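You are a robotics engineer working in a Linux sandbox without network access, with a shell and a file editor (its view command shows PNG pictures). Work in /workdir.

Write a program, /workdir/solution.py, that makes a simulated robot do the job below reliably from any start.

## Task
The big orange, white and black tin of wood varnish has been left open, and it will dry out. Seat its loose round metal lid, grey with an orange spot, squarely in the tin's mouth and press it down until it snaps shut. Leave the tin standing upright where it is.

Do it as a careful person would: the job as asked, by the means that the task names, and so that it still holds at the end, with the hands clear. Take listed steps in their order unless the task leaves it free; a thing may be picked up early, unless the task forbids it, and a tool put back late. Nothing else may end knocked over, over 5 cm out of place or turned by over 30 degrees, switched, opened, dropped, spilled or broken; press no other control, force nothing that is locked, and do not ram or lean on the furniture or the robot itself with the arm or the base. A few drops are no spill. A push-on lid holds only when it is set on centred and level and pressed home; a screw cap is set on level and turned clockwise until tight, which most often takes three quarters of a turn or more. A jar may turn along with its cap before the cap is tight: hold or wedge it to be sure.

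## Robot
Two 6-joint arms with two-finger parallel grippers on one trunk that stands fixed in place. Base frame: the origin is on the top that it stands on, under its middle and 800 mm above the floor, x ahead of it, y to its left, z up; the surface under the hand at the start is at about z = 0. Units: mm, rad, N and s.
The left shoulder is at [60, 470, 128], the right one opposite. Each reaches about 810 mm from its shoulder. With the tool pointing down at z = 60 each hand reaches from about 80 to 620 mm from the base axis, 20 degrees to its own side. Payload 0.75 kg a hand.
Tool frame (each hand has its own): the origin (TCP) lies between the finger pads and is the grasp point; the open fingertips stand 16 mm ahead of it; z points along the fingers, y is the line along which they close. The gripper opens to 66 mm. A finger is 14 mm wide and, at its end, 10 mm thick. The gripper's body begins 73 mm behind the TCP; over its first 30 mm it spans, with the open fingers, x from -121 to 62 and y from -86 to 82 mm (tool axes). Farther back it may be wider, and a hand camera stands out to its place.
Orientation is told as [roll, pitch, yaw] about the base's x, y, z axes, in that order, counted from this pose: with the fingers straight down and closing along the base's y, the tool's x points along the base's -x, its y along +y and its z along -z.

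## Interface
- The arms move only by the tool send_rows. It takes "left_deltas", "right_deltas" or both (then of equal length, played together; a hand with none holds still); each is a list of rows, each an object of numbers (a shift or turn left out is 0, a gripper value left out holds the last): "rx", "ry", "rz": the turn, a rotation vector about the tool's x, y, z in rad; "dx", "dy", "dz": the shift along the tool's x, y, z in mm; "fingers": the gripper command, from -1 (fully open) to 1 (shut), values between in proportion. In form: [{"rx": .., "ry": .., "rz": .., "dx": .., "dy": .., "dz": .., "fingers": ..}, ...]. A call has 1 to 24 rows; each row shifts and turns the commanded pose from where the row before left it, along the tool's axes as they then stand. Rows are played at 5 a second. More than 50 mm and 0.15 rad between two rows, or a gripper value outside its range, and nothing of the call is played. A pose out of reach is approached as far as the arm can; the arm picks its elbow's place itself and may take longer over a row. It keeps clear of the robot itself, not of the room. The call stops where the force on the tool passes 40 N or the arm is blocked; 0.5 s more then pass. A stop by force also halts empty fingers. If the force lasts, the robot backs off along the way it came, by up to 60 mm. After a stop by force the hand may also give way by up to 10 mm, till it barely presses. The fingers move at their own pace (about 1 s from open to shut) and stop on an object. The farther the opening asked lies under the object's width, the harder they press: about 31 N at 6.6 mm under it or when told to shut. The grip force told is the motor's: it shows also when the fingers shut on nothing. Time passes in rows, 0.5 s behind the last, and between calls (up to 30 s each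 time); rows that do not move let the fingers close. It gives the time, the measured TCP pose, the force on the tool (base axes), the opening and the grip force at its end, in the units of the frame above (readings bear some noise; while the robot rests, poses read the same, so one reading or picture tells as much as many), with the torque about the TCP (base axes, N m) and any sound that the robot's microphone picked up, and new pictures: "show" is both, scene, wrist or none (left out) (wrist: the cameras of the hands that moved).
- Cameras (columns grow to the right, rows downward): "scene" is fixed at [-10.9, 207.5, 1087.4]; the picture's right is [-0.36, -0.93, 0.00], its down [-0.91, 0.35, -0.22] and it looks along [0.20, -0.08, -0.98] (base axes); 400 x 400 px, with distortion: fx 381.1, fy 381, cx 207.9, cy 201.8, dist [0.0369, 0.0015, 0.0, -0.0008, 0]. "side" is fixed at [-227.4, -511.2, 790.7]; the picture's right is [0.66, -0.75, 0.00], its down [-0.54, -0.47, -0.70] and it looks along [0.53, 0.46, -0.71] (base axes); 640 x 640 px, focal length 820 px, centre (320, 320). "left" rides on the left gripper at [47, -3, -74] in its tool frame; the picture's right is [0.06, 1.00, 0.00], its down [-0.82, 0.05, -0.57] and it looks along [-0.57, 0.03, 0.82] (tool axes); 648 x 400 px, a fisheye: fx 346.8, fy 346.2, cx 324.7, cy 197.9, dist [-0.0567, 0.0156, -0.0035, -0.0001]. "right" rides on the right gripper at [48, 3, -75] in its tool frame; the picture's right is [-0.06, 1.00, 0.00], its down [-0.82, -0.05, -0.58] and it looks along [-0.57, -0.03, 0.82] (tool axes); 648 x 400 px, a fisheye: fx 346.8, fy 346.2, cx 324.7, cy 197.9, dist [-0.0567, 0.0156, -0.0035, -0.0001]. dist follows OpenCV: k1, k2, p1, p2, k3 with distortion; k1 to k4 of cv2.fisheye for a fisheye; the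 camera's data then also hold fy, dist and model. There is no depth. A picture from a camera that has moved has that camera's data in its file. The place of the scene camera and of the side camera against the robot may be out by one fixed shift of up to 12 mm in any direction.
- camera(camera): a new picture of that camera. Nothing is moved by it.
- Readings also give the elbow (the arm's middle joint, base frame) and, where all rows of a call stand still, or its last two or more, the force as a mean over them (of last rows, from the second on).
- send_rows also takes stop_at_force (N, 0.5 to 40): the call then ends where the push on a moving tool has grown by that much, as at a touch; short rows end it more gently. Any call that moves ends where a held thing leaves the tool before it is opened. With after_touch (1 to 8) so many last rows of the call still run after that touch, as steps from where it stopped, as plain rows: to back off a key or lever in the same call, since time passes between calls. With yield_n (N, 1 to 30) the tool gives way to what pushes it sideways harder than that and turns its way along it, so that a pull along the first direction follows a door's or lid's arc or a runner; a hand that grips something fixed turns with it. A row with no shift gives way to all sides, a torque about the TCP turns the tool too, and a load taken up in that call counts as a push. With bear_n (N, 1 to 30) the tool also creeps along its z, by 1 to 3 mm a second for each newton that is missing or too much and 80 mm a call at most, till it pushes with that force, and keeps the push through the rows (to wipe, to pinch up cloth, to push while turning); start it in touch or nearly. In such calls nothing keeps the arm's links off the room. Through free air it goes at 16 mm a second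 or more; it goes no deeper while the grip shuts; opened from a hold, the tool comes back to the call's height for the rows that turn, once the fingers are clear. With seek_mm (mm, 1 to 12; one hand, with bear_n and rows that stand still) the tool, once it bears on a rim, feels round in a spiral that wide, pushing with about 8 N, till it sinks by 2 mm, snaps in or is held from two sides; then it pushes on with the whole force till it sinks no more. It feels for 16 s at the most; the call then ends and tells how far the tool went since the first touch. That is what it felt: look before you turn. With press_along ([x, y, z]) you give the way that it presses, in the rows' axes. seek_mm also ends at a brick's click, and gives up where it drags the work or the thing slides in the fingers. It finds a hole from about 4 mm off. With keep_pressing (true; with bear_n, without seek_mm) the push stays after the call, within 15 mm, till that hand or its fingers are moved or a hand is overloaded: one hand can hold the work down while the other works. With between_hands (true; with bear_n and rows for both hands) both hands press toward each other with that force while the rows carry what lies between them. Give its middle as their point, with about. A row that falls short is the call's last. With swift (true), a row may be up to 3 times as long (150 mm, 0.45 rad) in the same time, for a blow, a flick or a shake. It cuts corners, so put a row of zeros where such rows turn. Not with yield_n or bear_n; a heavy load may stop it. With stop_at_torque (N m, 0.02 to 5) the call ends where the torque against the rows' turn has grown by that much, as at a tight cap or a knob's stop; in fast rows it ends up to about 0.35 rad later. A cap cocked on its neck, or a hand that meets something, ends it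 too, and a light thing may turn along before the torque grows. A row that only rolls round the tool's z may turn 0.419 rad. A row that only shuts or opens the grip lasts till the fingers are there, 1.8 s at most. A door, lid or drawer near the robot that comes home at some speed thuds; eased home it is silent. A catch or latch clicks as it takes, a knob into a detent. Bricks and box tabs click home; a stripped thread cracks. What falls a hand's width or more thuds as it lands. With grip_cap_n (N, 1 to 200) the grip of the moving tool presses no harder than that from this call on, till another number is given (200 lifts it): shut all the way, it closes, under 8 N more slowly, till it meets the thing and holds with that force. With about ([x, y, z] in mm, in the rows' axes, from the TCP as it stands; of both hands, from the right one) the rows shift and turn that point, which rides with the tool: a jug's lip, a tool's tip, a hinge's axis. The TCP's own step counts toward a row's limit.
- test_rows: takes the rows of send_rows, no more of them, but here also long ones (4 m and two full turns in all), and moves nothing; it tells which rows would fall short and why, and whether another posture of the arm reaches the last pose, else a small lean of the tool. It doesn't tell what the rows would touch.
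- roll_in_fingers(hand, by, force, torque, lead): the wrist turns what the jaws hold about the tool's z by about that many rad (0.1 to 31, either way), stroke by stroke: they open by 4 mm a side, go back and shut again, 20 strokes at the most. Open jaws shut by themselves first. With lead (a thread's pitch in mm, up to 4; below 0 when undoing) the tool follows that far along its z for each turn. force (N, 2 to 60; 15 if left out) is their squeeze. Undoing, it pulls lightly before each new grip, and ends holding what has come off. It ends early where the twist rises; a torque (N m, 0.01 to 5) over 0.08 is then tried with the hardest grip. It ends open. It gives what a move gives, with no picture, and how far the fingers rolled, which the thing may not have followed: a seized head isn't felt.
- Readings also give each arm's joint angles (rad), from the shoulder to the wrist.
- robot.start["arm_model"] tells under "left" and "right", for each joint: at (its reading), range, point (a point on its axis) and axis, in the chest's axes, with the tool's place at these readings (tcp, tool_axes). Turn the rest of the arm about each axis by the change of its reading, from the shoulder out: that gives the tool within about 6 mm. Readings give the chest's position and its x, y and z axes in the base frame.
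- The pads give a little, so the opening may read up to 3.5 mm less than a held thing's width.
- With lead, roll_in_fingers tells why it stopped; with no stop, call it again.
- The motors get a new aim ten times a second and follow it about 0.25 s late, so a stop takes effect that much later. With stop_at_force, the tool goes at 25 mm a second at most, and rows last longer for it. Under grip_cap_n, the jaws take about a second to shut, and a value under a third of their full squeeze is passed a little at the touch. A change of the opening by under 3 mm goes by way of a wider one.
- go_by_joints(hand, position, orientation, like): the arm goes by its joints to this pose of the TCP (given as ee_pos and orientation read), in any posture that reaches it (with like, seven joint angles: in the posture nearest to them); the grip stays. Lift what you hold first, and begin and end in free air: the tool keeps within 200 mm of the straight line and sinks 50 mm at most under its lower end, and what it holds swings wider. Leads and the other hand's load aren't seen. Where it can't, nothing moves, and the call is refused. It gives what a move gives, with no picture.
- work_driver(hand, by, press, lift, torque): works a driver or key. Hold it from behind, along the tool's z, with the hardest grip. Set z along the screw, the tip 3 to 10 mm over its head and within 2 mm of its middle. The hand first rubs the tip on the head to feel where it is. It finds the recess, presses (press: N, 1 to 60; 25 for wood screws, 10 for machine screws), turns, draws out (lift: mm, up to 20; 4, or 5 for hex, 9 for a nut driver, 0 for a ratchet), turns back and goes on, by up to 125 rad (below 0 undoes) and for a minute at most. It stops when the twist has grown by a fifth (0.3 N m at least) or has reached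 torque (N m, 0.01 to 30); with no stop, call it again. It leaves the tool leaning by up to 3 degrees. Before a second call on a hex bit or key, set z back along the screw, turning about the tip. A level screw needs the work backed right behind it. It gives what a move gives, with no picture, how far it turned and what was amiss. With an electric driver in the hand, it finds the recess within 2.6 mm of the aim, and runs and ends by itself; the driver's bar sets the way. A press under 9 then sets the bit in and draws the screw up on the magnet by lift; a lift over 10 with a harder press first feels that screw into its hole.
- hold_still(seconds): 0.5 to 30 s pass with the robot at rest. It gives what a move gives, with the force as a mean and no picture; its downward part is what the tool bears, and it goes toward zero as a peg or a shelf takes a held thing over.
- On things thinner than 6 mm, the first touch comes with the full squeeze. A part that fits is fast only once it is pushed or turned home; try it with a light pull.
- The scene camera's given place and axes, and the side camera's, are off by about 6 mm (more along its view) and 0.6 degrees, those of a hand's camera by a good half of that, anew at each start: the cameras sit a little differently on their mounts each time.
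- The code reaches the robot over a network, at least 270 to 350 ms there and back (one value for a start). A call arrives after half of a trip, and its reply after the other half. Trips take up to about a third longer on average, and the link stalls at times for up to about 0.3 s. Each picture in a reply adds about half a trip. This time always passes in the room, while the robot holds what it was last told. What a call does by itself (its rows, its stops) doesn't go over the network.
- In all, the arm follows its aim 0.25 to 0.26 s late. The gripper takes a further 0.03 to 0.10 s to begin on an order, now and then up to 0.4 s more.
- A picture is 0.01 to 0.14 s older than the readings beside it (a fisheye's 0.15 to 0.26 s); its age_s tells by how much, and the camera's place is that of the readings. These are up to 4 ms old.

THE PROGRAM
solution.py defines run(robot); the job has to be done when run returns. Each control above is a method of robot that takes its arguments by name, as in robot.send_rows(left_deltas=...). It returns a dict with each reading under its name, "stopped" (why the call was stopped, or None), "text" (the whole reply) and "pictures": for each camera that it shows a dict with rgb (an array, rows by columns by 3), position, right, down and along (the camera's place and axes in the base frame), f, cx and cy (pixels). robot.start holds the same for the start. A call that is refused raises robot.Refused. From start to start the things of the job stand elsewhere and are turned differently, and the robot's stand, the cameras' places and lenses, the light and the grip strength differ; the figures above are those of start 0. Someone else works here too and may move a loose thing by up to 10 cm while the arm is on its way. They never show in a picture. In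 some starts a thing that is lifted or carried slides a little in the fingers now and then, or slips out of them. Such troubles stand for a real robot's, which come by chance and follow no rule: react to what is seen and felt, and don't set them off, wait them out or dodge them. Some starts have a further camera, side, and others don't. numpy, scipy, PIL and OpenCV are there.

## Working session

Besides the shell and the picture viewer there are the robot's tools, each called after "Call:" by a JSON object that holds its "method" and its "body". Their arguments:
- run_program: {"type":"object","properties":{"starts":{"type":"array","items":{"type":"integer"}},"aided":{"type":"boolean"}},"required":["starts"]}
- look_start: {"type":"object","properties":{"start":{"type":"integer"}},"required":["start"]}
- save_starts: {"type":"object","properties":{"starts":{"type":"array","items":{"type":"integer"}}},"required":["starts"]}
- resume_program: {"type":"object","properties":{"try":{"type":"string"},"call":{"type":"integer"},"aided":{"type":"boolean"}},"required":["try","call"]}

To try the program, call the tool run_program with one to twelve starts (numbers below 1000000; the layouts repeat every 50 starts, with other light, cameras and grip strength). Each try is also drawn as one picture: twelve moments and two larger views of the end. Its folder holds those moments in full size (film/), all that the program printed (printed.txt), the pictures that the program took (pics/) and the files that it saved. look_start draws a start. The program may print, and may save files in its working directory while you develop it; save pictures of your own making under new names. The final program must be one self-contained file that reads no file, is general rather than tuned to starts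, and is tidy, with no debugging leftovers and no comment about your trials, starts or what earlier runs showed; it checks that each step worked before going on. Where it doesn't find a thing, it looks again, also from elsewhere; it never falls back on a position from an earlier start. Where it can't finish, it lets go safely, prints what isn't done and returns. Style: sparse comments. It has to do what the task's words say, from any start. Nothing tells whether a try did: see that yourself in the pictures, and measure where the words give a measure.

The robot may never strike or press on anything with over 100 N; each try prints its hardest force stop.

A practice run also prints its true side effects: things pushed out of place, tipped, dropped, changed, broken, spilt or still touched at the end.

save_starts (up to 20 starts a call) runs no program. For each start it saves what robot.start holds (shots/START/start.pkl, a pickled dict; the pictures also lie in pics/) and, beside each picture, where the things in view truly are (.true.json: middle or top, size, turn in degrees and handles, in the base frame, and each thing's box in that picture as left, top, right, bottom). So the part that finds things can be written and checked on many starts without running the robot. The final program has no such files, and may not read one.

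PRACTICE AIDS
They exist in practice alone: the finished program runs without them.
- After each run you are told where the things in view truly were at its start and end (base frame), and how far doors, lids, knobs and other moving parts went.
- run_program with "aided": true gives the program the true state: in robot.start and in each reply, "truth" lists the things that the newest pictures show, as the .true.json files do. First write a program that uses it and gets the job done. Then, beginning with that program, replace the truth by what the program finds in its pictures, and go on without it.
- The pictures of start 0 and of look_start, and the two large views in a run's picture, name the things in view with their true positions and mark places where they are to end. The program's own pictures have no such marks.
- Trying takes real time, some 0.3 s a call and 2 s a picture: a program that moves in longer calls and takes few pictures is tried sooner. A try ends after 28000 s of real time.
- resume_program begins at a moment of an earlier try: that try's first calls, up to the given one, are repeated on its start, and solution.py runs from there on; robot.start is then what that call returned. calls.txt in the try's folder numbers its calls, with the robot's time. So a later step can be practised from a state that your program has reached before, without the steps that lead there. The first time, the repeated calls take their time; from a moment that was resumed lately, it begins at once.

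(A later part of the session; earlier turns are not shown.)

Call:
{"method": "run_program", "body": {"starts": [25233,25332,25410,25530,25635,25736,25805,25929,26043,26112,26221,26306]}}

```text
start 25233: the program ran to its end; ended at 334 s after 113 calls; force stops 0; side effects: none; picture: runs/042_start25233/film.png
truly, at the start (base frame, mm): wood varnish tin middle [164.0, 40.0, 59.0], turned -1.0 degrees; lid of the blue paint middle [350.0, 145.0, 45.0], turned 180.0 degrees; lid of the green paint middle [270.0, 145.0, 45.0], turned 180.0 degrees; lid of the red paint middle [430.0, 145.0, 45.0], turned 180.0 degrees; pot of blue paint middle [350.0, 145.0, 24.0], turned 180.0 degrees; pot of green paint middle [270.0, 145.0, 24.0], turned 180.0 degrees; rinsing glass middle [265.0, 255.0, 46.0], turned 180.0 degrees; pot of red paint middle [430.0, 145.0, 24.0], turned 180.0 degrees; red art brush middle [425.0, 215.0, 5.0], turned 3.0 degrees; model table middle [310.0, 375.0, 51.0], turned 172.0 degrees; lid middle [200.0, -105.0, 2.0], turned 180.0 degrees; stirring stick middle [480.0, 95.0, 2.0], turned -4.0 degrees; blue art brush middle [430.0, 255.0, 5.0], turned -3.0 degrees; teach arm upper link middle [563.0, -42.0, 127.0], turned to -0.0 degrees (shut 0.0, open 60.0); model stool middle [480.0, 340.0, 38.0], turned -168.0 degrees; teach arm fore link middle [554.0, -68.0, 90.0], turned to 0.0 degrees (shut 0.0, open 100.0)
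truly, at the end (base frame, mm): wood varnish tin middle [161.0, 37.0, 59.0], turned -8.0 degrees; model table middle [310.0, 375.0, 51.0], turned 172.0 degrees; paint mixing cup middle [260.0, 485.0, 23.0], turned 180.0 degrees; model stool middle [480.0, 340.0, 38.0], turned -168.0 degrees; plywood offcut middle [410.0, 545.0, 5.0], turned -145.0 degrees; rinsing glass middle [265.0, 255.0, 46.0], turned 180.0 degrees; plywood offcut middle [385.0, 600.0, 5.0], turned 160.0 degrees; small wooden chair middle [627.0, -481.0, 165.0], turned 174.0 degrees; blue art brush middle [430.0, 255.0, 5.0], turned -3.0 degrees; battery charger middle [520.0, 600.0, 14.0], turned -90.0 degrees; turntable plate middle [623.0, -491.0, 72.0], turned to 0.0 degrees (shut 0.0, open 90.0); lid of the green paint middle [270.0, 145.0, 45.0], turned 180.0 degrees; lid of the blue paint middle [350.0, 145.0, 45.0], turned 180.0 degrees; red art brush middle [425.0, 215.0, 5.0], turned 3.0 degrees; sanding block middle [425.0, 710.0, 15.0], turned -176.0 degrees; pot of green paint middle [270.0, 145.0, 24.0], turned 180.0 degrees
truly, parts that move: teach arm upper link turns from 0 (shut) to 60 (open) degrees: -0 at the start, -0 to -0 on the way, -0 at the end; teach arm fore link turns from 0 (shut) to 100 (open) degrees: 0 at the start, 0 to 0 on the way, 0 at the end; teach arm hand turns from 0 (shut) to 110 (open) degrees: 0 at the start, 0 to 0 on the way, 0 at the end; teach arm swivel turns from 0 (shut) to -45 (open) degrees: -0 at the start, -0 to -0 on the way, -0 at the end; turntable plate turns from 0 (shut) to 90 (open) degrees: 0 at the start, 0 to 0 on the way, 0 at the end
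The lid is shut.
drag rais lay cent cent cent pres put_

start 25332: the program ran to its end; ended at 317 s after 109 calls; force stops 0; side effects: none; picture: runs/042_start25332/film.png
truly, at the start (base frame, mm): wood varnish tin middle [161.0, 21.0, 59.0], turned 66.0 degrees; lid of the green paint middle [270.0, 145.0, 45.0], turned 180.0 degrees; lid of the blue paint middle [350.0, 145.0, 45.0], turned 180.0 degrees; pot of green paint middle [270.0, 145.0, 24.0], turned 180.0 degrees; pot of blue paint middle [350.0, 145.0, 24.0], turned 180.0 degrees; lid of the red paint middle [430.0, 145.0, 45.0], turned 180.0 degrees; pot of red paint middle [430.0, 145.0, 24.0], turned 180.0 degrees; rinsing glass middle [265.0, 255.0, 46.0], turned 180.0 degrees; lid middle [200.0, -105.0, 2.0], turned 180.0 degrees; teach arm upper link middle [563.0, -42.0, 127.0], turned to -0.0 degrees (shut 0.0, open 60.0); stirring stick middle [480.0, 95.0, 2.0], turned -4.0 degrees; teach arm fore link middle [554.0, -68.0, 90.0], turned to 0.0 degrees (shut 0.0, open 100.0); red art brush middle [425.0, 215.0, 5.0], turned 3.0 degrees; teach arm swivel middle [587.0, -17.0, 85.0], turned to -0.0 degrees (shut 0.0, open -45.0); teach arm hand middle [549.0, -51.0, 38.0], turned to 0.0 degrees (shut 0.0, open 110.0); blue art brush middle [430.0, 255.0, 5.0], turned -3.0 degrees
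truly, at the end (base frame, mm): wood varnish tin middle [160.0, 20.0, 59.0], turned 64.0 degrees; model table middle [310.0, 375.0, 51.0], turned 172.0 degrees; paint mixing cup middle [260.0, 485.0, 23.0], turned 180.0 degrees; model stool middle [480.0, 340.0, 38.0], turned -168.0 degrees; beeswax block middle [275.0, 590.0, 11.0], turned -85.0 degrees; plywood offcut middle [410.0, 545.0, 5.0], turned -145.0 degrees; rinsing glass middle [265.0, 255.0, 46.0], turned 180.0 degrees; plywood offcut middle [385.0, 600.0, 5.0], turned 160.0 degrees; small wooden chair middle [627.0, -481.0, 165.0], turned 174.0 degrees; blue art brush middle [430.0, 255.0, 5.0], turned -3.0 degrees; battery charger middle [520.0, 600.0, 14.0], turned -90.0 degrees; turntable plate middle [623.0, -491.0, 72.0], turned to 0.0 degrees (shut 0.0, open 90.0); lid of the blue paint middle [350.0, 145.0, 45.0], turned 180.0 degrees; lid of the green paint middle [270.0, 145.0, 45.0], turned 180.0 degrees; red art brush middle [425.0, 215.0, 5.0], turned 3.0 degrees; sanding block middle [425.0, 710.0, 15.0], turned -176.0 degrees
truly, parts that move: teach arm upper link turns from 0 (shut) to 60 (open) degrees: -0 at the start, -0 to -0 on the way, -0 at the end; teach arm fore link turns from 0 (shut) to 100 (open) degrees: 0 at the start, 0 to 0 on the way, 0 at the end; teach arm swivel turns from 0 (shut) to -45 (open) degrees: -0 at the start, -0 to -0 on the way, -0 at the end; teach arm hand turns from 0 (shut) to 110 (open) degrees: 0 at the start, 0 to 0 on the way, 0 at the end; turntable plate turns from 0 (shut) to 90 (open) degrees: 0 at the start, 0 to 0 on the way, 0 at the end
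The lid is shut.
drag rais lay cent cent pres put_

start 25410: the program ran to its end; ended at 286 s after 105 calls; force stops 0; side effects: none; picture: runs/042_start25410/film.png
truly, at the start (base frame, mm): wood varnish tin middle [133.0, -34.0, 59.0], turned -5.0 degrees; plywood offcut middle [410.0, 495.0, 5.0], turned -145.0 degrees; model table middle [310.0, 325.0, 51.0], turned 172.0 degrees; plywood offcut middle [385.0, 550.0, 5.0], turned 160.0 degrees; paint mixing cup middle [260.0, 435.0, 23.0], turned -180.0 degrees; beeswax block middle [275.0, 540.0, 11.0], turned -85.0 degrees; battery charger middle [520.0, 550.0, 14.0], turned -90.0 degrees; model stool middle [480.0, 290.0, 38.0], turned -168.0 degrees; sanding block middle [425.0, 660.0, 15.0], turned -176.0 degrees; sponge middle [275.0, 655.0, 16.0]; battery charger plug middle [628.0, 665.0, 78.0], turned -90.0 degrees; charging lead middle [602.0, 310.0, 2.0]; blue art brush middle [430.0, 205.0, 5.0], turned -3.0 degrees; rinsing glass middle [265.0, 205.0, 46.0], turned 180.0 degrees; red art brush middle [425.0, 165.0, 5.0], turned 3.0 degrees; lid middle [200.0, -155.0, 2.0], turned 180.0 degrees
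truly, at the end (base frame, mm): wood varnish tin middle [133.0, -37.0, 59.0], turned -1.0 degrees; model table middle [310.0, 325.0, 51.0], turned 172.0 degrees; paint mixing cup middle [260.0, 435.0, 23.0], turned -180.0 degrees; beeswax block middle [275.0, 540.0, 11.0], turned -85.0 degrees; plywood offcut middle [410.0, 495.0, 5.0], turned -145.0 degrees; plywood offcut middle [385.0, 550.0, 5.0], turned 160.0 degrees; model stool middle [480.0, 290.0, 38.0], turned -168.0 degrees; small wooden chair middle [627.0, -531.0, 165.0], turned 174.0 degrees; sponge middle [275.0, 655.0, 16.0]; rinsing glass middle [265.0, 205.0, 46.0], turned 180.0 degrees; battery charger middle [520.0, 550.0, 14.0], turned -90.0 degrees; sanding block middle [425.0, 660.0, 15.0], turned -176.0 degrees; turntable plate middle [624.0, -541.0, 72.0], turned to 0.0 degrees (shut 0.0, open 90.0); blue art brush middle [430.0, 205.0, 5.0], turned -3.0 degrees; red art brush middle [425.0, 165.0, 5.0], turned 3.0 degrees; lid of the green paint middle [270.0, 95.0, 45.0], turned 180.0 degrees
truly, parts that move: teach arm upper link turns from 0 (shut) to 60 (open) degrees: -0 at the start, -0 to -0 on the way, -0 at the end; teach arm fore link turns from 0 (shut) to 100 (open) degrees: 0 at the start, 0 to 0 on the way, 0 at the end; turntable plate turns from 0 (shut) to 90 (open) degrees: 0 at the start, 0 to 0 on the way, 0 at the end; teach arm hand turns from 0 (shut) to 110 (open) degrees: 0 at the start, 0 to 0 on the way, 0 at the end
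The lid is shut.
drag rais lay cent cent cent pres put_

start 25530: the program ran to its end; ended at 310 s after 107 calls; force stops 0; side effects: none; picture: runs/042_start25530/film.png
truly, at the start (base frame, mm): wood varnish tin middle [141.0, 43.0, 59.0], turned -18.0 degrees; lid of the blue paint middle [350.0, 145.0, 45.0], turned 180.0 degrees; lid of the green paint middle [270.0, 145.0, 45.0], turned 180.0 degrees; lid of the red paint middle [430.0, 145.0, 45.0], turned 180.0 degrees; pot of blue paint middle [350.0, 145.0, 24.0], turned 180.0 degrees; pot of green paint middle [270.0, 145.0, 24.0], turned 180.0 degrees; rinsing glass middle [265.0, 255.0, 46.0], turned 180.0 degrees; pot of red paint middle [430.0, 145.0, 24.0], turned 180.0 degrees; lid middle [200.0, -105.0, 2.0], turned 180.0 degrees; red art brush middle [425.0, 215.0, 5.0], turned 3.0 degrees; model table middle [310.0, 375.0, 51.0], turned 172.0 degrees; blue art brush middle [430.0, 255.0, 5.0], turned -3.0 degrees; stirring stick middle [480.0, 95.0, 2.0], turned -4.0 degrees; red elbow wire middle [557.0, -52.0, 147.0]; teach arm fore link middle [554.0, -68.0, 90.0], turned to 0.0 degrees (shut 0.0, open 100.0); model stool middle [480.0, 340.0, 38.0], turned -168.0 degrees
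truly, at the end (base frame, mm): wood varnish tin middle [141.0, 40.0, 59.0], turned -18.0 degrees; model table middle [310.0, 375.0, 51.0], turned 172.0 degrees; paint mixing cup middle [260.0, 485.0, 23.0], turned 180.0 degrees; model stool middle [480.0, 340.0, 38.0], turned -168.0 degrees; plywood offcut middle [410.0, 545.0, 5.0], turned -145.0 degrees; plywood offcut middle [385.0, 600.0, 5.0], turned 160.0 degrees; rinsing glass middle [265.0, 255.0, 46.0], turned 180.0 degrees; small wooden chair middle [627.0, -481.0, 165.0], turned 174.0 degrees; blue art brush middle [430.0, 255.0, 5.0], turned -3.0 degrees; battery charger middle [520.0, 600.0, 14.0], turned -90.0 degrees; turntable plate middle [623.0, -491.0, 72.0], turned to 0.0 degrees (shut 0.0, open 90.0); sanding block middle [425.0, 710.0, 15.0], turned -176.0 degrees; red art brush middle [425.0, 215.0, 5.0], turned 3.0 degrees; lid of the blue paint middle [350.0, 145.0, 45.0], turned 180.0 degrees; lid of the green paint middle [270.0, 145.0, 45.0], turned 180.0 degrees; lid of the red paint middle [430.0, 145.0, 45.0], turned 180.0 degrees
truly, parts that move: teach arm fore link turns from 0 (shut) to 100 (open) degrees: 0 at the start, 0 to 0 on the way, 0 at the end; teach arm upper link turns from 0 (shut) to 60 (open) degrees: -0 at the start, -0 to -0 on the way, -0 at the end; teach arm hand turns from 0 (shut) to 110 (open) degrees: 0 at the start, 0 to 0 on the way, 0 at the end; teach arm swivel turns from 0 (shut) to -45 (open) degrees: -0 at the start, -0 to -0 on the way, -0 at the end; turntable plate turns from 0 (shut) to 90 (open) degrees: 0 at the start, 0 to 0 on the way, 0 at the end
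The lid is shut.
drag rais lay cent cent pres put_

start 25635: the program ran to its end; ended at 277 s after 94 calls; force stops 0; side effects: none; picture: runs/042_start25635/film.png
truly, at the start (base frame, mm): wood varnish tin middle [131.0, 61.0, 59.0], turned 25.0 degrees; lid of the blue paint middle [350.0, 195.0, 45.0], turned 180.0 degrees; lid of the red paint middle [430.0, 195.0, 45.0], turned 180.0 degrees; lid of the green paint middle [270.0, 195.0, 45.0], turned 180.0 degrees; pot of blue paint middle [350.0, 195.0, 24.0], turned 180.0 degrees; pot of red paint middle [430.0, 195.0, 24.0], turned 180.0 degrees; pot of green paint middle [270.0, 195.0, 24.0], turned 180.0 degrees; rinsing glass middle [265.0, 305.0, 46.0], turned 180.0 degrees; red art brush middle [425.0, 265.0, 5.0], turned 3.0 degrees; blue art brush middle [430.0, 305.0, 5.0], turned -3.0 degrees; grey elbow wire middle [555.0, -6.0, 146.0]; red elbow wire middle [557.0, -2.0, 147.0]; stirring stick middle [480.0, 145.0, 2.0], turned -4.0 degrees; lid middle [200.0, -55.0, 2.0], turned 180.0 degrees; model table middle [310.0, 425.0, 51.0], turned 172.0 degrees; teach arm fore link middle [554.0, -18.0, 90.0], turned to 0.0 degrees (shut 0.0, open 100.0)
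truly, at the end (base frame, mm): wood varnish tin middle [133.0, 59.0, 59.0], turned 25.0 degrees; model table middle [310.0, 425.0, 51.0], turned 172.0 degrees; paint mixing cup middle [260.0, 535.0, 23.0], turned 180.0 degrees; model stool middle [480.0, 390.0, 38.0], turned -168.0 degrees; rinsing glass middle [265.0, 305.0, 46.0], turned 180.0 degrees; plywood offcut middle [410.0, 595.0, 5.0], turned -145.0 degrees; beeswax block middle [275.0, 640.0, 11.0], turned -85.0 degrees; blue art brush middle [430.0, 305.0, 5.0], turned -3.0 degrees; small wooden chair middle [627.0, -431.0, 165.0], turned 174.0 degrees; plywood offcut middle [385.0, 650.0, 5.0], turned 160.0 degrees; lid of the blue paint middle [350.0, 195.0, 45.0], turned 180.0 degrees; lid of the green paint middle [270.0, 195.0, 45.0], turned 180.0 degrees; red art brush middle [425.0, 265.0, 5.0], turned 3.0 degrees; lid of the red paint middle [430.0, 195.0, 45.0], turned 180.0 degrees; pot of blue paint middle [350.0, 195.0, 24.0], turned 180.0 degrees; pot of green paint middle [270.0, 195.0, 24.0], turned 180.0 degrees
truly, parts that move: teach arm fore link turns from 0 (shut) to 100 (open) degrees: 0 at the start, 0 to 0 on the way, 0 at the end; teach arm upper link turns from 0 (shut) to 60 (open) degrees: -0 at the start, -0 to -0 on the way, -0 at the end; teach arm hand turns from 0 (shut) to 110 (open) degrees: 0 at the start, 0 to 0 on the way, 0 at the end; teach arm swivel turns from 0 (shut) to -45 (open) degrees: -0 at the start, -0 to -0 on the way, -0 at the end; turntable plate turns from 0 (shut) to 90 (open) degrees: 0 at the start, 0 to 0 on the way, 0 at the end
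The lid is shut.
drag rais lay cent pres put_

start 25736: the program ran to its end; ended at 277 s after 92 calls; force stops 0; side effects: none; picture: runs/042_start25736/film.png
truly, at the start (base frame, mm): wood varnish tin middle [162.0, 76.0, 59.0], turned 148.0 degrees; lid of the blue paint middle [350.0, 195.0, 45.0], turned 180.0 degrees; lid of the red paint middle [430.0, 195.0, 45.0], turned 180.0 degrees; lid of the green paint middle [270.0, 195.0, 45.0], turned 180.0 degrees; pot of blue paint middle [350.0, 195.0, 24.0], turned 180.0 degrees; pot of red paint middle [430.0, 195.0, 24.0], turned 180.0 degrees; pot of green paint middle [270.0, 195.0, 24.0], turned 180.0 degrees; red elbow wire middle [557.0, -2.0, 147.0]; green elbow wire middle [557.0, -1.0, 142.0]; red art brush middle [425.0, 265.0, 5.0], turned 3.0 degrees; rinsing glass middle [265.0, 305.0, 46.0], turned 180.0 degrees; teach arm upper link middle [563.0, 8.0, 127.0], turned to -0.0 degrees (shut 0.0, open 60.0); teach arm fore link middle [554.0, -18.0, 90.0], turned to 0.0 degrees (shut 0.0, open 100.0); stirring stick middle [480.0, 145.0, 2.0], turned -4.0 degrees; blue art brush middle [430.0, 305.0, 5.0], turned -3.0 degrees; red wrist wire middle [540.0, -6.0, 48.0]
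truly, at the end (base frame, mm): wood varnish tin middle [163.0, 80.0, 59.0], turned 146.0 degrees; model table middle [310.0, 425.0, 51.0], turned 172.0 degrees; paint mixing cup middle [260.0, 535.0, 23.0], turned 180.0 degrees; rinsing glass middle [265.0, 305.0, 46.0], turned 180.0 degrees; model stool middle [480.0, 390.0, 38.0], turned -168.0 degrees; plywood offcut middle [410.0, 595.0, 5.0], turned -145.0 degrees; beeswax block middle [275.0, 640.0, 11.0], turned -85.0 degrees; lid of the green paint middle [270.0, 195.0, 45.0], turned 180.0 degrees; blue art brush middle [430.0, 305.0, 5.0], turned -3.0 degrees; lid of the blue paint middle [350.0, 195.0, 45.0], turned 180.0 degrees; small wooden chair middle [627.0, -431.0, 165.0], turned 174.0 degrees; red art brush middle [425.0, 265.0, 5.0], turned 3.0 degrees; plywood offcut middle [385.0, 650.0, 5.0], turned 160.0 degrees; lid of the red paint middle [430.0, 195.0, 45.0], turned 180.0 degrees; pot of green paint middle [270.0, 195.0, 24.0], turned 180.0 degrees; pot of blue paint middle [350.0, 195.0, 24.0], turned 180.0 degrees
truly, parts that move: teach arm upper link turns from 0 (shut) to 60 (open) degrees: -0 at the start, -0 to -0 on the way, -0 at the end; teach arm fore link turns from 0 (shut) to 100 (open) degrees: 0 at the start, 0 to 0 on the way, 0 at the end; teach arm hand turns from 0 (shut) to 110 (open) degrees: 0 at the start, 0 to 0 on the way, 0 at the end; teach arm swivel turns from 0 (shut) to -45 (open) degrees: -0 at the start, -0 to -0 on the way, -0 at the end; turntable plate turns from 0 (shut) to 90 (open) degrees: 0 at the start, 0 to 0 on the way, 0 at the end
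The lid is shut.
drag rais lay cent pres put_

start 25805: the program ran to its end; ended at 311 s after 95 calls; force stops 0; side effects: none; picture: runs/042_start25805/film.png
truly, at the start (base frame, mm): wood varnish tin middle [181.0, 38.0, 59.0], turned -139.0 degrees; lid of the blue paint middle [350.0, 195.0, 45.0], turned 180.0 degrees; lid of the green paint middle [270.0, 195.0, 45.0], turned 180.0 degrees; lid of the red paint middle [430.0, 195.0, 45.0], turned 180.0 degrees; pot of blue paint middle [350.0, 195.0, 24.0], turned 180.0 degrees; pot of green paint middle [270.0, 195.0, 24.0], turned 180.0 degrees; pot of red paint middle [430.0, 195.0, 24.0], turned 180.0 degrees; lid middle [214.0, -25.0, 49.0], turned -159.0 degrees; red elbow wire middle [557.0, -2.0, 147.0]; rinsing glass middle [265.0, 305.0, 46.0], turned 180.0 degrees; stirring stick middle [480.0, 145.0, 2.0], turned -4.0 degrees; teach arm upper link middle [563.0, 8.0, 127.0], turned to -0.0 degrees (shut 0.0, open 60.0); teach arm fore link middle [554.0, -18.0, 90.0], turned to 0.0 degrees (shut 0.0, open 100.0); red art brush middle [425.0, 265.0, 5.0], turned 3.0 degrees; red wrist wire middle [540.0, -6.0, 48.0]; blue art brush middle [430.0, 305.0, 5.0], turned -3.0 degrees
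truly, at the end (base frame, mm): wood varnish tin middle [179.0, 41.0, 59.0], turned -140.0 degrees; model table middle [310.0, 425.0, 51.0], turned 172.0 degrees; paint mixing cup middle [260.0, 535.0, 23.0], turned 180.0 degrees; model stool middle [480.0, 390.0, 38.0], turned -168.0 degrees; rinsing glass middle [265.0, 305.0, 46.0], turned 180.0 degrees; plywood offcut middle [410.0, 595.0, 5.0], turned -145.0 degrees; beeswax block middle [275.0, 640.0, 11.0], turned -85.0 degrees; small wooden chair middle [627.0, -431.0, 165.0], turned 174.0 degrees; blue art brush middle [430.0, 305.0, 5.0], turned -3.0 degrees; plywood offcut middle [385.0, 650.0, 5.0], turned 160.0 degrees; lid of the blue paint middle [350.0, 195.0, 45.0], turned 180.0 degrees; lid of the green paint middle [270.0, 195.0, 45.0], turned 180.0 degrees; red art brush middle [425.0, 265.0, 5.0], turned 3.0 degrees; lid of the red paint middle [430.0, 195.0, 45.0], turned 180.0 degrees; pot of blue paint middle [350.0, 195.0, 24.0], turned 180.0 degrees; pot of green paint middle [270.0, 195.0, 24.0], turned 180.0 degrees
truly, parts that move: teach arm upper link turns from 0 (shut) to 60 (open) degrees: -0 at the start, -0 to -0 on the way, -0 at the end; teach arm fore link turns from 0 (shut) to 100 (open) degrees: 0 at the start, 0 to 0 on the way, 0 at the end; teach arm hand turns from 0 (shut) to 110 (open) degrees: 0 at the start, 0 to 0 on the way, 0 at the end; teach arm swivel turns from 0 (shut) to -45 (open) degrees: -0 at the start, -0 to -0 on the way, -0 at the end; turntable plate turns from 0 (shut) to 90 (open) degrees: 0 at the start, 0 to 0 on the way, 0 at the end
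The lid is shut.
take lay take lay cent pres

start 25929: the program ran to its end; ended at 184 s after 67 calls; force stops 0; side effects: none; picture: runs/042_start25929/film.png
truly, at the start (base frame, mm): wood varnish tin middle [200.0, -12.0, 59.0], turned -23.0 degrees; lid of the blue paint middle [350.0, 145.0, 45.0], turned 180.0 degrees; lid of the red paint middle [430.0, 145.0, 45.0], turned 180.0 degrees; lid of the green paint middle [270.0, 145.0, 45.0], turned 180.0 degrees; pot of blue paint middle [350.0, 145.0, 24.0], turned 180.0 degrees; red elbow wire middle [557.0, -52.0, 147.0]; green elbow wire middle [557.0, -51.0, 142.0]; pot of red paint middle [430.0, 145.0, 24.0], turned 180.0 degrees; pot of green paint middle [270.0, 145.0, 24.0], turned 180.0 degrees; teach arm upper link middle [563.0, -42.0, 127.0], turned to -0.0 degrees (shut 0.0, open 60.0); stirring stick middle [480.0, 95.0, 2.0], turned -4.0 degrees; lid middle [207.0, -86.0, 48.0], turned -175.0 degrees; teach arm fore link middle [554.0, -68.0, 90.0], turned to 0.0 degrees (shut 0.0, open 100.0); teach arm swivel middle [587.0, -17.0, 85.0], turned to -0.0 degrees (shut 0.0, open -45.0); teach arm hand middle [549.0, -51.0, 38.0], turned to 0.0 degrees (shut 0.0, open 110.0); red art brush middle [425.0, 215.0, 5.0], turned 3.0 degrees
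truly, at the end (base frame, mm): wood varnish tin middle [200.0, -8.0, 59.0], turned -23.0 degrees; model table middle [310.0, 375.0, 51.0], turned 172.0 degrees; paint mixing cup middle [260.0, 485.0, 23.0], turned 180.0 degrees; beeswax block middle [275.0, 590.0, 11.0], turned -85.0 degrees; model stool middle [480.0, 340.0, 38.0], turned -168.0 degrees; plywood offcut middle [410.0, 545.0, 5.0], turned -145.0 degrees; plywood offcut middle [385.0, 600.0, 5.0], turned 160.0 degrees; rinsing glass middle [265.0, 255.0, 46.0], turned 180.0 degrees; small wooden chair middle [627.0, -481.0, 165.0], turned 174.0 degrees; sponge middle [275.0, 705.0, 16.0]; turntable plate middle [623.0, -491.0, 72.0], turned to 0.0 degrees (shut 0.0, open 90.0); battery charger middle [520.0, 600.0, 14.0], turned -90.0 degrees; blue art brush middle [430.0, 255.0, 5.0], turned -3.0 degrees; sanding block middle [425.0, 710.0, 15.0], turned -176.0 degrees; lid of the green paint middle [270.0, 145.0, 45.0], turned 180.0 degrees; lid of the blue paint middle [350.0, 145.0, 45.0], turned 180.0 degrees
truly, parts that move: teach arm upper link turns from 0 (shut) to 60 (open) degrees: -0 at the start, -0 to -0 on the way, -0 at the end; teach arm fore link turns from 0 (shut) to 100 (open) degrees: 0 at the start, 0 to 0 on the way, 0 at the end; teach arm swivel turns from 0 (shut) to -45 (open) degrees: -0 at the start, -0 to -0 on the way, -0 at the end; teach arm hand turns from 0 (shut) to 110 (open) degrees: 0 at the start, 0 to 0 on the way, 0 at the end; turntable plate turns from 0 (shut) to 90 (open) degrees: 0 at the start, 0 to 0 on the way, 0 at the end
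The lid is shut.
take lay cent pres

start 26043: the program ran to its end; ended at 179 s after 62 calls; force stops 0; side effects: none; picture: runs/042_start26043/film.png
truly, at the start (base frame, mm): wood varnish tin middle [153.0, -29.0, 59.0], turned -147.0 degrees; lid middle [202.0, -66.0, 51.0], turned -139.0 degrees; lid of the green paint middle [270.0, 145.0, 45.0], turned 180.0 degrees; lid of the blue paint middle [350.0, 145.0, 45.0], turned 180.0 degrees; pot of green paint middle [270.0, 145.0, 24.0], turned 180.0 degrees; pot of blue paint middle [350.0, 145.0, 24.0], turned 180.0 degrees; lid of the red paint middle [430.0, 145.0, 45.0], turned 180.0 degrees; small wooden chair middle [627.0, -481.0, 165.0], turned 174.0 degrees; pot of red paint middle [430.0, 145.0, 24.0], turned 180.0 degrees; teach arm upper link middle [563.0, -42.0, 127.0], turned to -0.0 degrees (shut 0.0, open 60.0); turntable plate middle [623.0, -491.0, 72.0], turned to 0.0 degrees (shut 0.0, open 90.0); rinsing glass middle [265.0, 255.0, 46.0], turned 180.0 degrees; teach arm fore link middle [554.0, -68.0, 90.0], turned to 0.0 degrees (shut 0.0, open 100.0); stirring stick middle [480.0, 95.0, 2.0], turned -4.0 degrees; teach arm swivel middle [587.0, -17.0, 85.0], turned to -0.0 degrees (shut 0.0, open -45.0); teach arm hand middle [549.0, -51.0, 38.0], turned to 0.0 degrees (shut 0.0, open 110.0)
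truly, at the end (base frame, mm): wood varnish tin middle [154.0, -22.0, 59.0], turned -149.0 degrees; model table middle [310.0, 375.0, 51.0], turned 172.0 degrees; paint mixing cup middle [260.0, 485.0, 23.0], turned 180.0 degrees; beeswax block middle [275.0, 590.0, 11.0], turned -85.0 degrees; model stool middle [480.0, 340.0, 38.0], turned -168.0 degrees; plywood offcut middle [410.0, 545.0, 5.0], turned -145.0 degrees; rinsing glass middle [265.0, 255.0, 46.0], turned 180.0 degrees; plywood offcut middle [385.0, 600.0, 5.0], turned 160.0 degrees; small wooden chair middle [627.0, -481.0, 165.0], turned 174.0 degrees; sponge middle [275.0, 705.0, 16.0]; blue art brush middle [430.0, 255.0, 5.0], turned -3.0 degrees; battery charger middle [520.0, 600.0, 14.0], turned -90.0 degrees; turntable plate middle [623.0, -491.0, 72.0], turned to 0.0 degrees (shut 0.0, open 90.0); lid of the green paint middle [270.0, 145.0, 45.0], turned 180.0 degrees; lid of the blue paint middle [350.0, 145.0, 45.0], turned 180.0 degrees; red art brush middle [425.0, 215.0, 5.0], turned 3.0 degrees
truly, parts that move: teach arm upper link turns from 0 (shut) to 60 (open) degrees: -0 at the start, -0 to -0 on the way, -0 at the end; turntable plate turns from 0 (shut) to 90 (open) degrees: 0 at the start, 0 to 0 on the way, 0 at the end; teach arm fore link turns from 0 (shut) to 100 (open) degrees: 0 at the start, 0 to 0 on the way, 0 at the end; teach arm swivel turns from 0 (shut) to -45 (open) degrees: -0 at the start, -0 to -0 on the way, -0 at the end; teach arm hand turns from 0 (shut) to 110 (open) degrees: 0 at the start, 0 to 0 on the way, 0 at the end
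The lid is shut.
take lay cent pres

start 26112: the program ran to its end; ended at 268 s after 101 calls; force stops 0; side effects: none; picture: runs/042_start26112/film.png
truly, at the start (base frame, mm): wood varnish tin middle [62.0, -122.0, 59.0], turned -81.0 degrees; plywood offcut middle [410.0, 495.0, 5.0], turned -145.0 degrees; model table middle [310.0, 325.0, 51.0], turned 172.0 degrees; plywood offcut middle [385.0, 550.0, 5.0], turned 160.0 degrees; paint mixing cup middle [260.0, 435.0, 23.0], turned -180.0 degrees; beeswax block middle [275.0, 540.0, 11.0], turned -85.0 degrees; battery charger middle [520.0, 550.0, 14.0], turned -90.0 degrees; model stool middle [480.0, 290.0, 38.0], turned -168.0 degrees; sanding block middle [425.0, 660.0, 15.0], turned -176.0 degrees; sponge middle [275.0, 655.0, 16.0]; battery charger cord middle [574.0, 642.0, 11.0]; battery charger plug middle [628.0, 665.0, 78.0], turned -90.0 degrees; charging lead middle [602.0, 310.0, 2.0]; blue art brush middle [430.0, 205.0, 5.0], turned -3.0 degrees; rinsing glass middle [265.0, 205.0, 46.0], turned 180.0 degrees; red art brush middle [425.0, 165.0, 5.0], turned 3.0 degrees
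truly, at the end (base frame, mm): wood varnish tin middle [42.0, -105.0, 59.0], turned -81.0 degrees; model table middle [310.0, 325.0, 51.0], turned 172.0 degrees; paint mixing cup middle [260.0, 435.0, 23.0], turned -180.0 degrees; beeswax block middle [275.0, 540.0, 11.0], turned -85.0 degrees; plywood offcut middle [410.0, 495.0, 5.0], turned -145.0 degrees; plywood offcut middle [385.0, 550.0, 5.0], turned 160.0 degrees; model stool middle [480.0, 290.0, 38.0], turned -168.0 degrees; small wooden chair middle [627.0, -531.0, 165.0], turned 174.0 degrees; sponge middle [275.0, 655.0, 16.0]; rinsing glass middle [265.0, 205.0, 46.0], turned 180.0 degrees; battery charger middle [520.0, 550.0, 14.0], turned -90.0 degrees; sanding block middle [425.0, 660.0, 15.0], turned -176.0 degrees; turntable plate middle [624.0, -541.0, 72.0], turned to 0.0 degrees (shut 0.0, open 90.0); blue art brush middle [430.0, 205.0, 5.0], turned -3.0 degrees; red art brush middle [425.0, 165.0, 5.0], turned 3.0 degrees; lid of the green paint middle [270.0, 95.0, 45.0], turned 180.0 degrees
truly, parts that move: teach arm upper link turns from 0 (shut) to 60 (open) degrees: -0 at the start, -0 to -0 on the way, -0 at the end; teach arm fore link turns from 0 (shut) to 100 (open) degrees: 0 at the start, 0 to 0 on the way, 0 at the end; turntable plate turns from 0 (shut) to 90 (open) degrees: 0 at the start, 0 to 0 on the way, 0 at the end; teach arm hand turns from 0 (shut) to 110 (open) degrees: 0 at the start, 0 to 0 on the way, 0 at the end
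Setback: no way to slide the tin back
Setback: no way to slide the tin back
Setback: no way to slide the tin back
Setback: no way to slide the tin back
Setback: no way to slide the tin back
The lid is shut.
Not done: the tin stands about 27 mm from where it stood.
drag rais lay cent cent cent cent pres put_ put_ put_ put_ put_

start 26221: the program ran to its end; ended at 202 s after 82 calls; force stops 1, the hardest at 50 N; side effects: none; picture: runs/042_start26221/film.png
truly, at the start (base frame, mm): wood varnish tin middle [86.0, -235.0, 59.0], turned -101.0 degrees; sanding block middle [425.0, 510.0, 15.0], turned -176.0 degrees; plywood offcut middle [385.0, 400.0, 5.0], turned 160.0 degrees; sponge middle [275.0, 505.0, 16.0]; plywood offcut middle [410.0, 345.0, 5.0], turned -145.0 degrees; battery charger middle [520.0, 400.0, 14.0], turned -90.0 degrees; beeswax block middle [275.0, 390.0, 11.0], turned -85.0 degrees; battery charger plug middle [628.0, 515.0, 78.0], turned -90.0 degrees; battery charger cord middle [574.0, 492.0, 11.0]; paint mixing cup middle [260.0, 285.0, 23.0], turned -180.0 degrees; model table middle [310.0, 175.0, 51.0], turned 172.0 degrees; lid middle [200.0, -305.0, 2.0], turned 180.0 degrees; model stool middle [480.0, 140.0, 38.0], turned -168.0 degrees; teach arm upper link middle [563.0, -242.0, 127.0], turned to -0.0 degrees (shut 0.0, open 60.0); teach arm fore link middle [554.0, -267.0, 90.0], turned to 0.0 degrees (shut 0.0, open 100.0); charging lead middle [602.0, 160.0, 2.0]
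truly, at the end (base frame, mm): wood varnish tin middle [82.0, -233.0, 59.0], turned -105.0 degrees; sponge middle [275.0, 505.0, 16.0]; beeswax block middle [275.0, 390.0, 11.0], turned -85.0 degrees; plywood offcut middle [385.0, 400.0, 5.0], turned 160.0 degrees; sanding block middle [425.0, 510.0, 15.0], turned -176.0 degrees; paint mixing cup middle [260.0, 285.0, 23.0], turned -180.0 degrees; plywood offcut middle [410.0, 345.0, 5.0], turned -145.0 degrees; lid middle [82.0, -233.0, 119.0], turned -169.0 degrees; model table middle [310.0, 175.0, 51.0], turned 172.0 degrees; battery charger middle [520.0, 400.0, 14.0], turned -90.0 degrees; teach arm upper link middle [563.0, -242.0, 127.0], turned to -0.0 degrees (shut 0.0, open 60.0); teach arm fore link middle [554.0, -267.0, 90.0], turned to 0.0 degrees (shut 0.0, open 100.0); battery charger plug middle [628.0, 515.0, 78.0], turned -90.0 degrees; battery charger cord middle [574.0, 492.0, 11.0]; teach arm hand middle [549.0, -251.0, 38.0], turned to 0.0 degrees (shut 0.0, open 110.0); small wooden chair middle [627.0, -681.0, 165.0], turned 174.0 degrees
truly, parts that move: teach arm upper link turns from 0 (shut) to 60 (open) degrees: -0 at the start, -0 to -0 on the way, -0 at the end; teach arm fore link turns from 0 (shut) to 100 (open) degrees: 0 at the start, 0 to 0 on the way, 0 at the end; teach arm hand turns from 0 (shut) to 110 (open) degrees: 0 at the start, 0 to 0 on the way, 0 at the end; teach arm swivel turns from 0 (shut) to -45 (open) degrees: -0 at the start, -0 to -0 on the way, -0 at the end
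STOP 47 stopped in row 1 (right hand): the force on the tool passed its limit at 50 N (the readings are from
Setback: the arm was stopped: stopped in row 1 (right hand): the force on the tool passed its limit at 50 N (the readings are from after the stop); the commanded pose is now the measured one
The lid is shut.
drag rais lay cent pres put_

start 26306: the program ran to its end; ended at 133 s after 50 calls; force stops 0; side effects: none; picture: runs/042_start26306/film.png
truly, at the start (base frame, mm): wood varnish tin middle [158.0, -78.0, 59.0], turned 62.0 degrees; lid middle [200.0, -105.0, 119.0], turned 180.0 degrees; lid of the green paint middle [270.0, 145.0, 45.0], turned 180.0 degrees; lid of the blue paint middle [350.0, 145.0, 45.0], turned 180.0 degrees; pot of green paint middle [270.0, 145.0, 24.0], turned 180.0 degrees; pot of blue paint middle [350.0, 145.0, 24.0], turned 180.0 degrees; lid of the red paint middle [430.0, 145.0, 45.0], turned 180.0 degrees; pot of red paint middle [430.0, 145.0, 24.0], turned 180.0 degrees; red elbow wire middle [557.0, -52.0, 147.0]; teach arm upper link middle [563.0, -42.0, 127.0], turned to -0.0 degrees (shut 0.0, open 60.0); stirring stick middle [480.0, 95.0, 2.0], turned -4.0 degrees; teach arm fore link middle [554.0, -67.0, 90.0], turned to 0.0 degrees (shut 0.0, open 100.0); rinsing glass middle [265.0, 255.0, 46.0], turned 180.0 degrees; teach arm hand middle [549.0, -51.0, 38.0], turned to 0.0 degrees (shut 0.0, open 110.0); teach arm swivel middle [587.0, -17.0, 85.0], turned to -0.0 degrees (shut 0.0, open -45.0); red art brush middle [425.0, 215.0, 5.0], turned 3.0 degrees
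truly, at the end (base frame, mm): wood varnish tin middle [160.0, -82.0, 59.0], turned 60.0 degrees; model table middle [310.0, 375.0, 51.0], turned 172.0 degrees; paint mixing cup middle [260.0, 485.0, 23.0], turned -180.0 degrees; beeswax block middle [275.0, 590.0, 11.0], turned -85.0 degrees; model stool middle [480.0, 340.0, 38.0], turned -168.0 degrees; plywood offcut middle [410.0, 545.0, 5.0], turned -145.0 degrees; rinsing glass middle [265.0, 255.0, 46.0], turned 180.0 degrees; plywood offcut middle [385.0, 600.0, 5.0], turned 160.0 degrees; small wooden chair middle [627.0, -481.0, 165.0], turned 174.0 degrees; sponge middle [275.0, 705.0, 16.0]; blue art brush middle [430.0, 255.0, 5.0], turned -3.0 degrees; turntable plate middle [624.0, -491.0, 72.0], turned to 0.0 degrees (shut 0.0, open 90.0); sanding block middle [425.0, 710.0, 15.0], turned -176.0 degrees; lid of the green paint middle [270.0, 145.0, 45.0], turned 180.0 degrees; lid of the blue paint middle [350.0, 145.0, 45.0], turned 180.0 degrees; red art brush middle [425.0, 215.0, 5.0], turned 3.0 degrees
truly, parts that move: teach arm upper link turns from 0 (shut) to 60 (open) degrees: -0 at the start, -0 to -0 on the way, -0 at the end; teach arm fore link turns from 0 (shut) to 100 (open) degrees: 0 at the start, 0 to 0 on the way, 0 at the end; teach arm hand turns from 0 (shut) to 110 (open) degrees: 0 at the start, 0 to 0 on the way, 0 at the end; teach arm swivel turns from 0 (shut) to -45 (open) degrees: -0 at the start, -0 to -0 on the way, -0 at the end; turntable plate turns from 0 (shut) to 90 (open) degrees: 0 at the start, 0 to 0 on the way, 0 at the end
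The lid is shut.
cent cent pres put_
```

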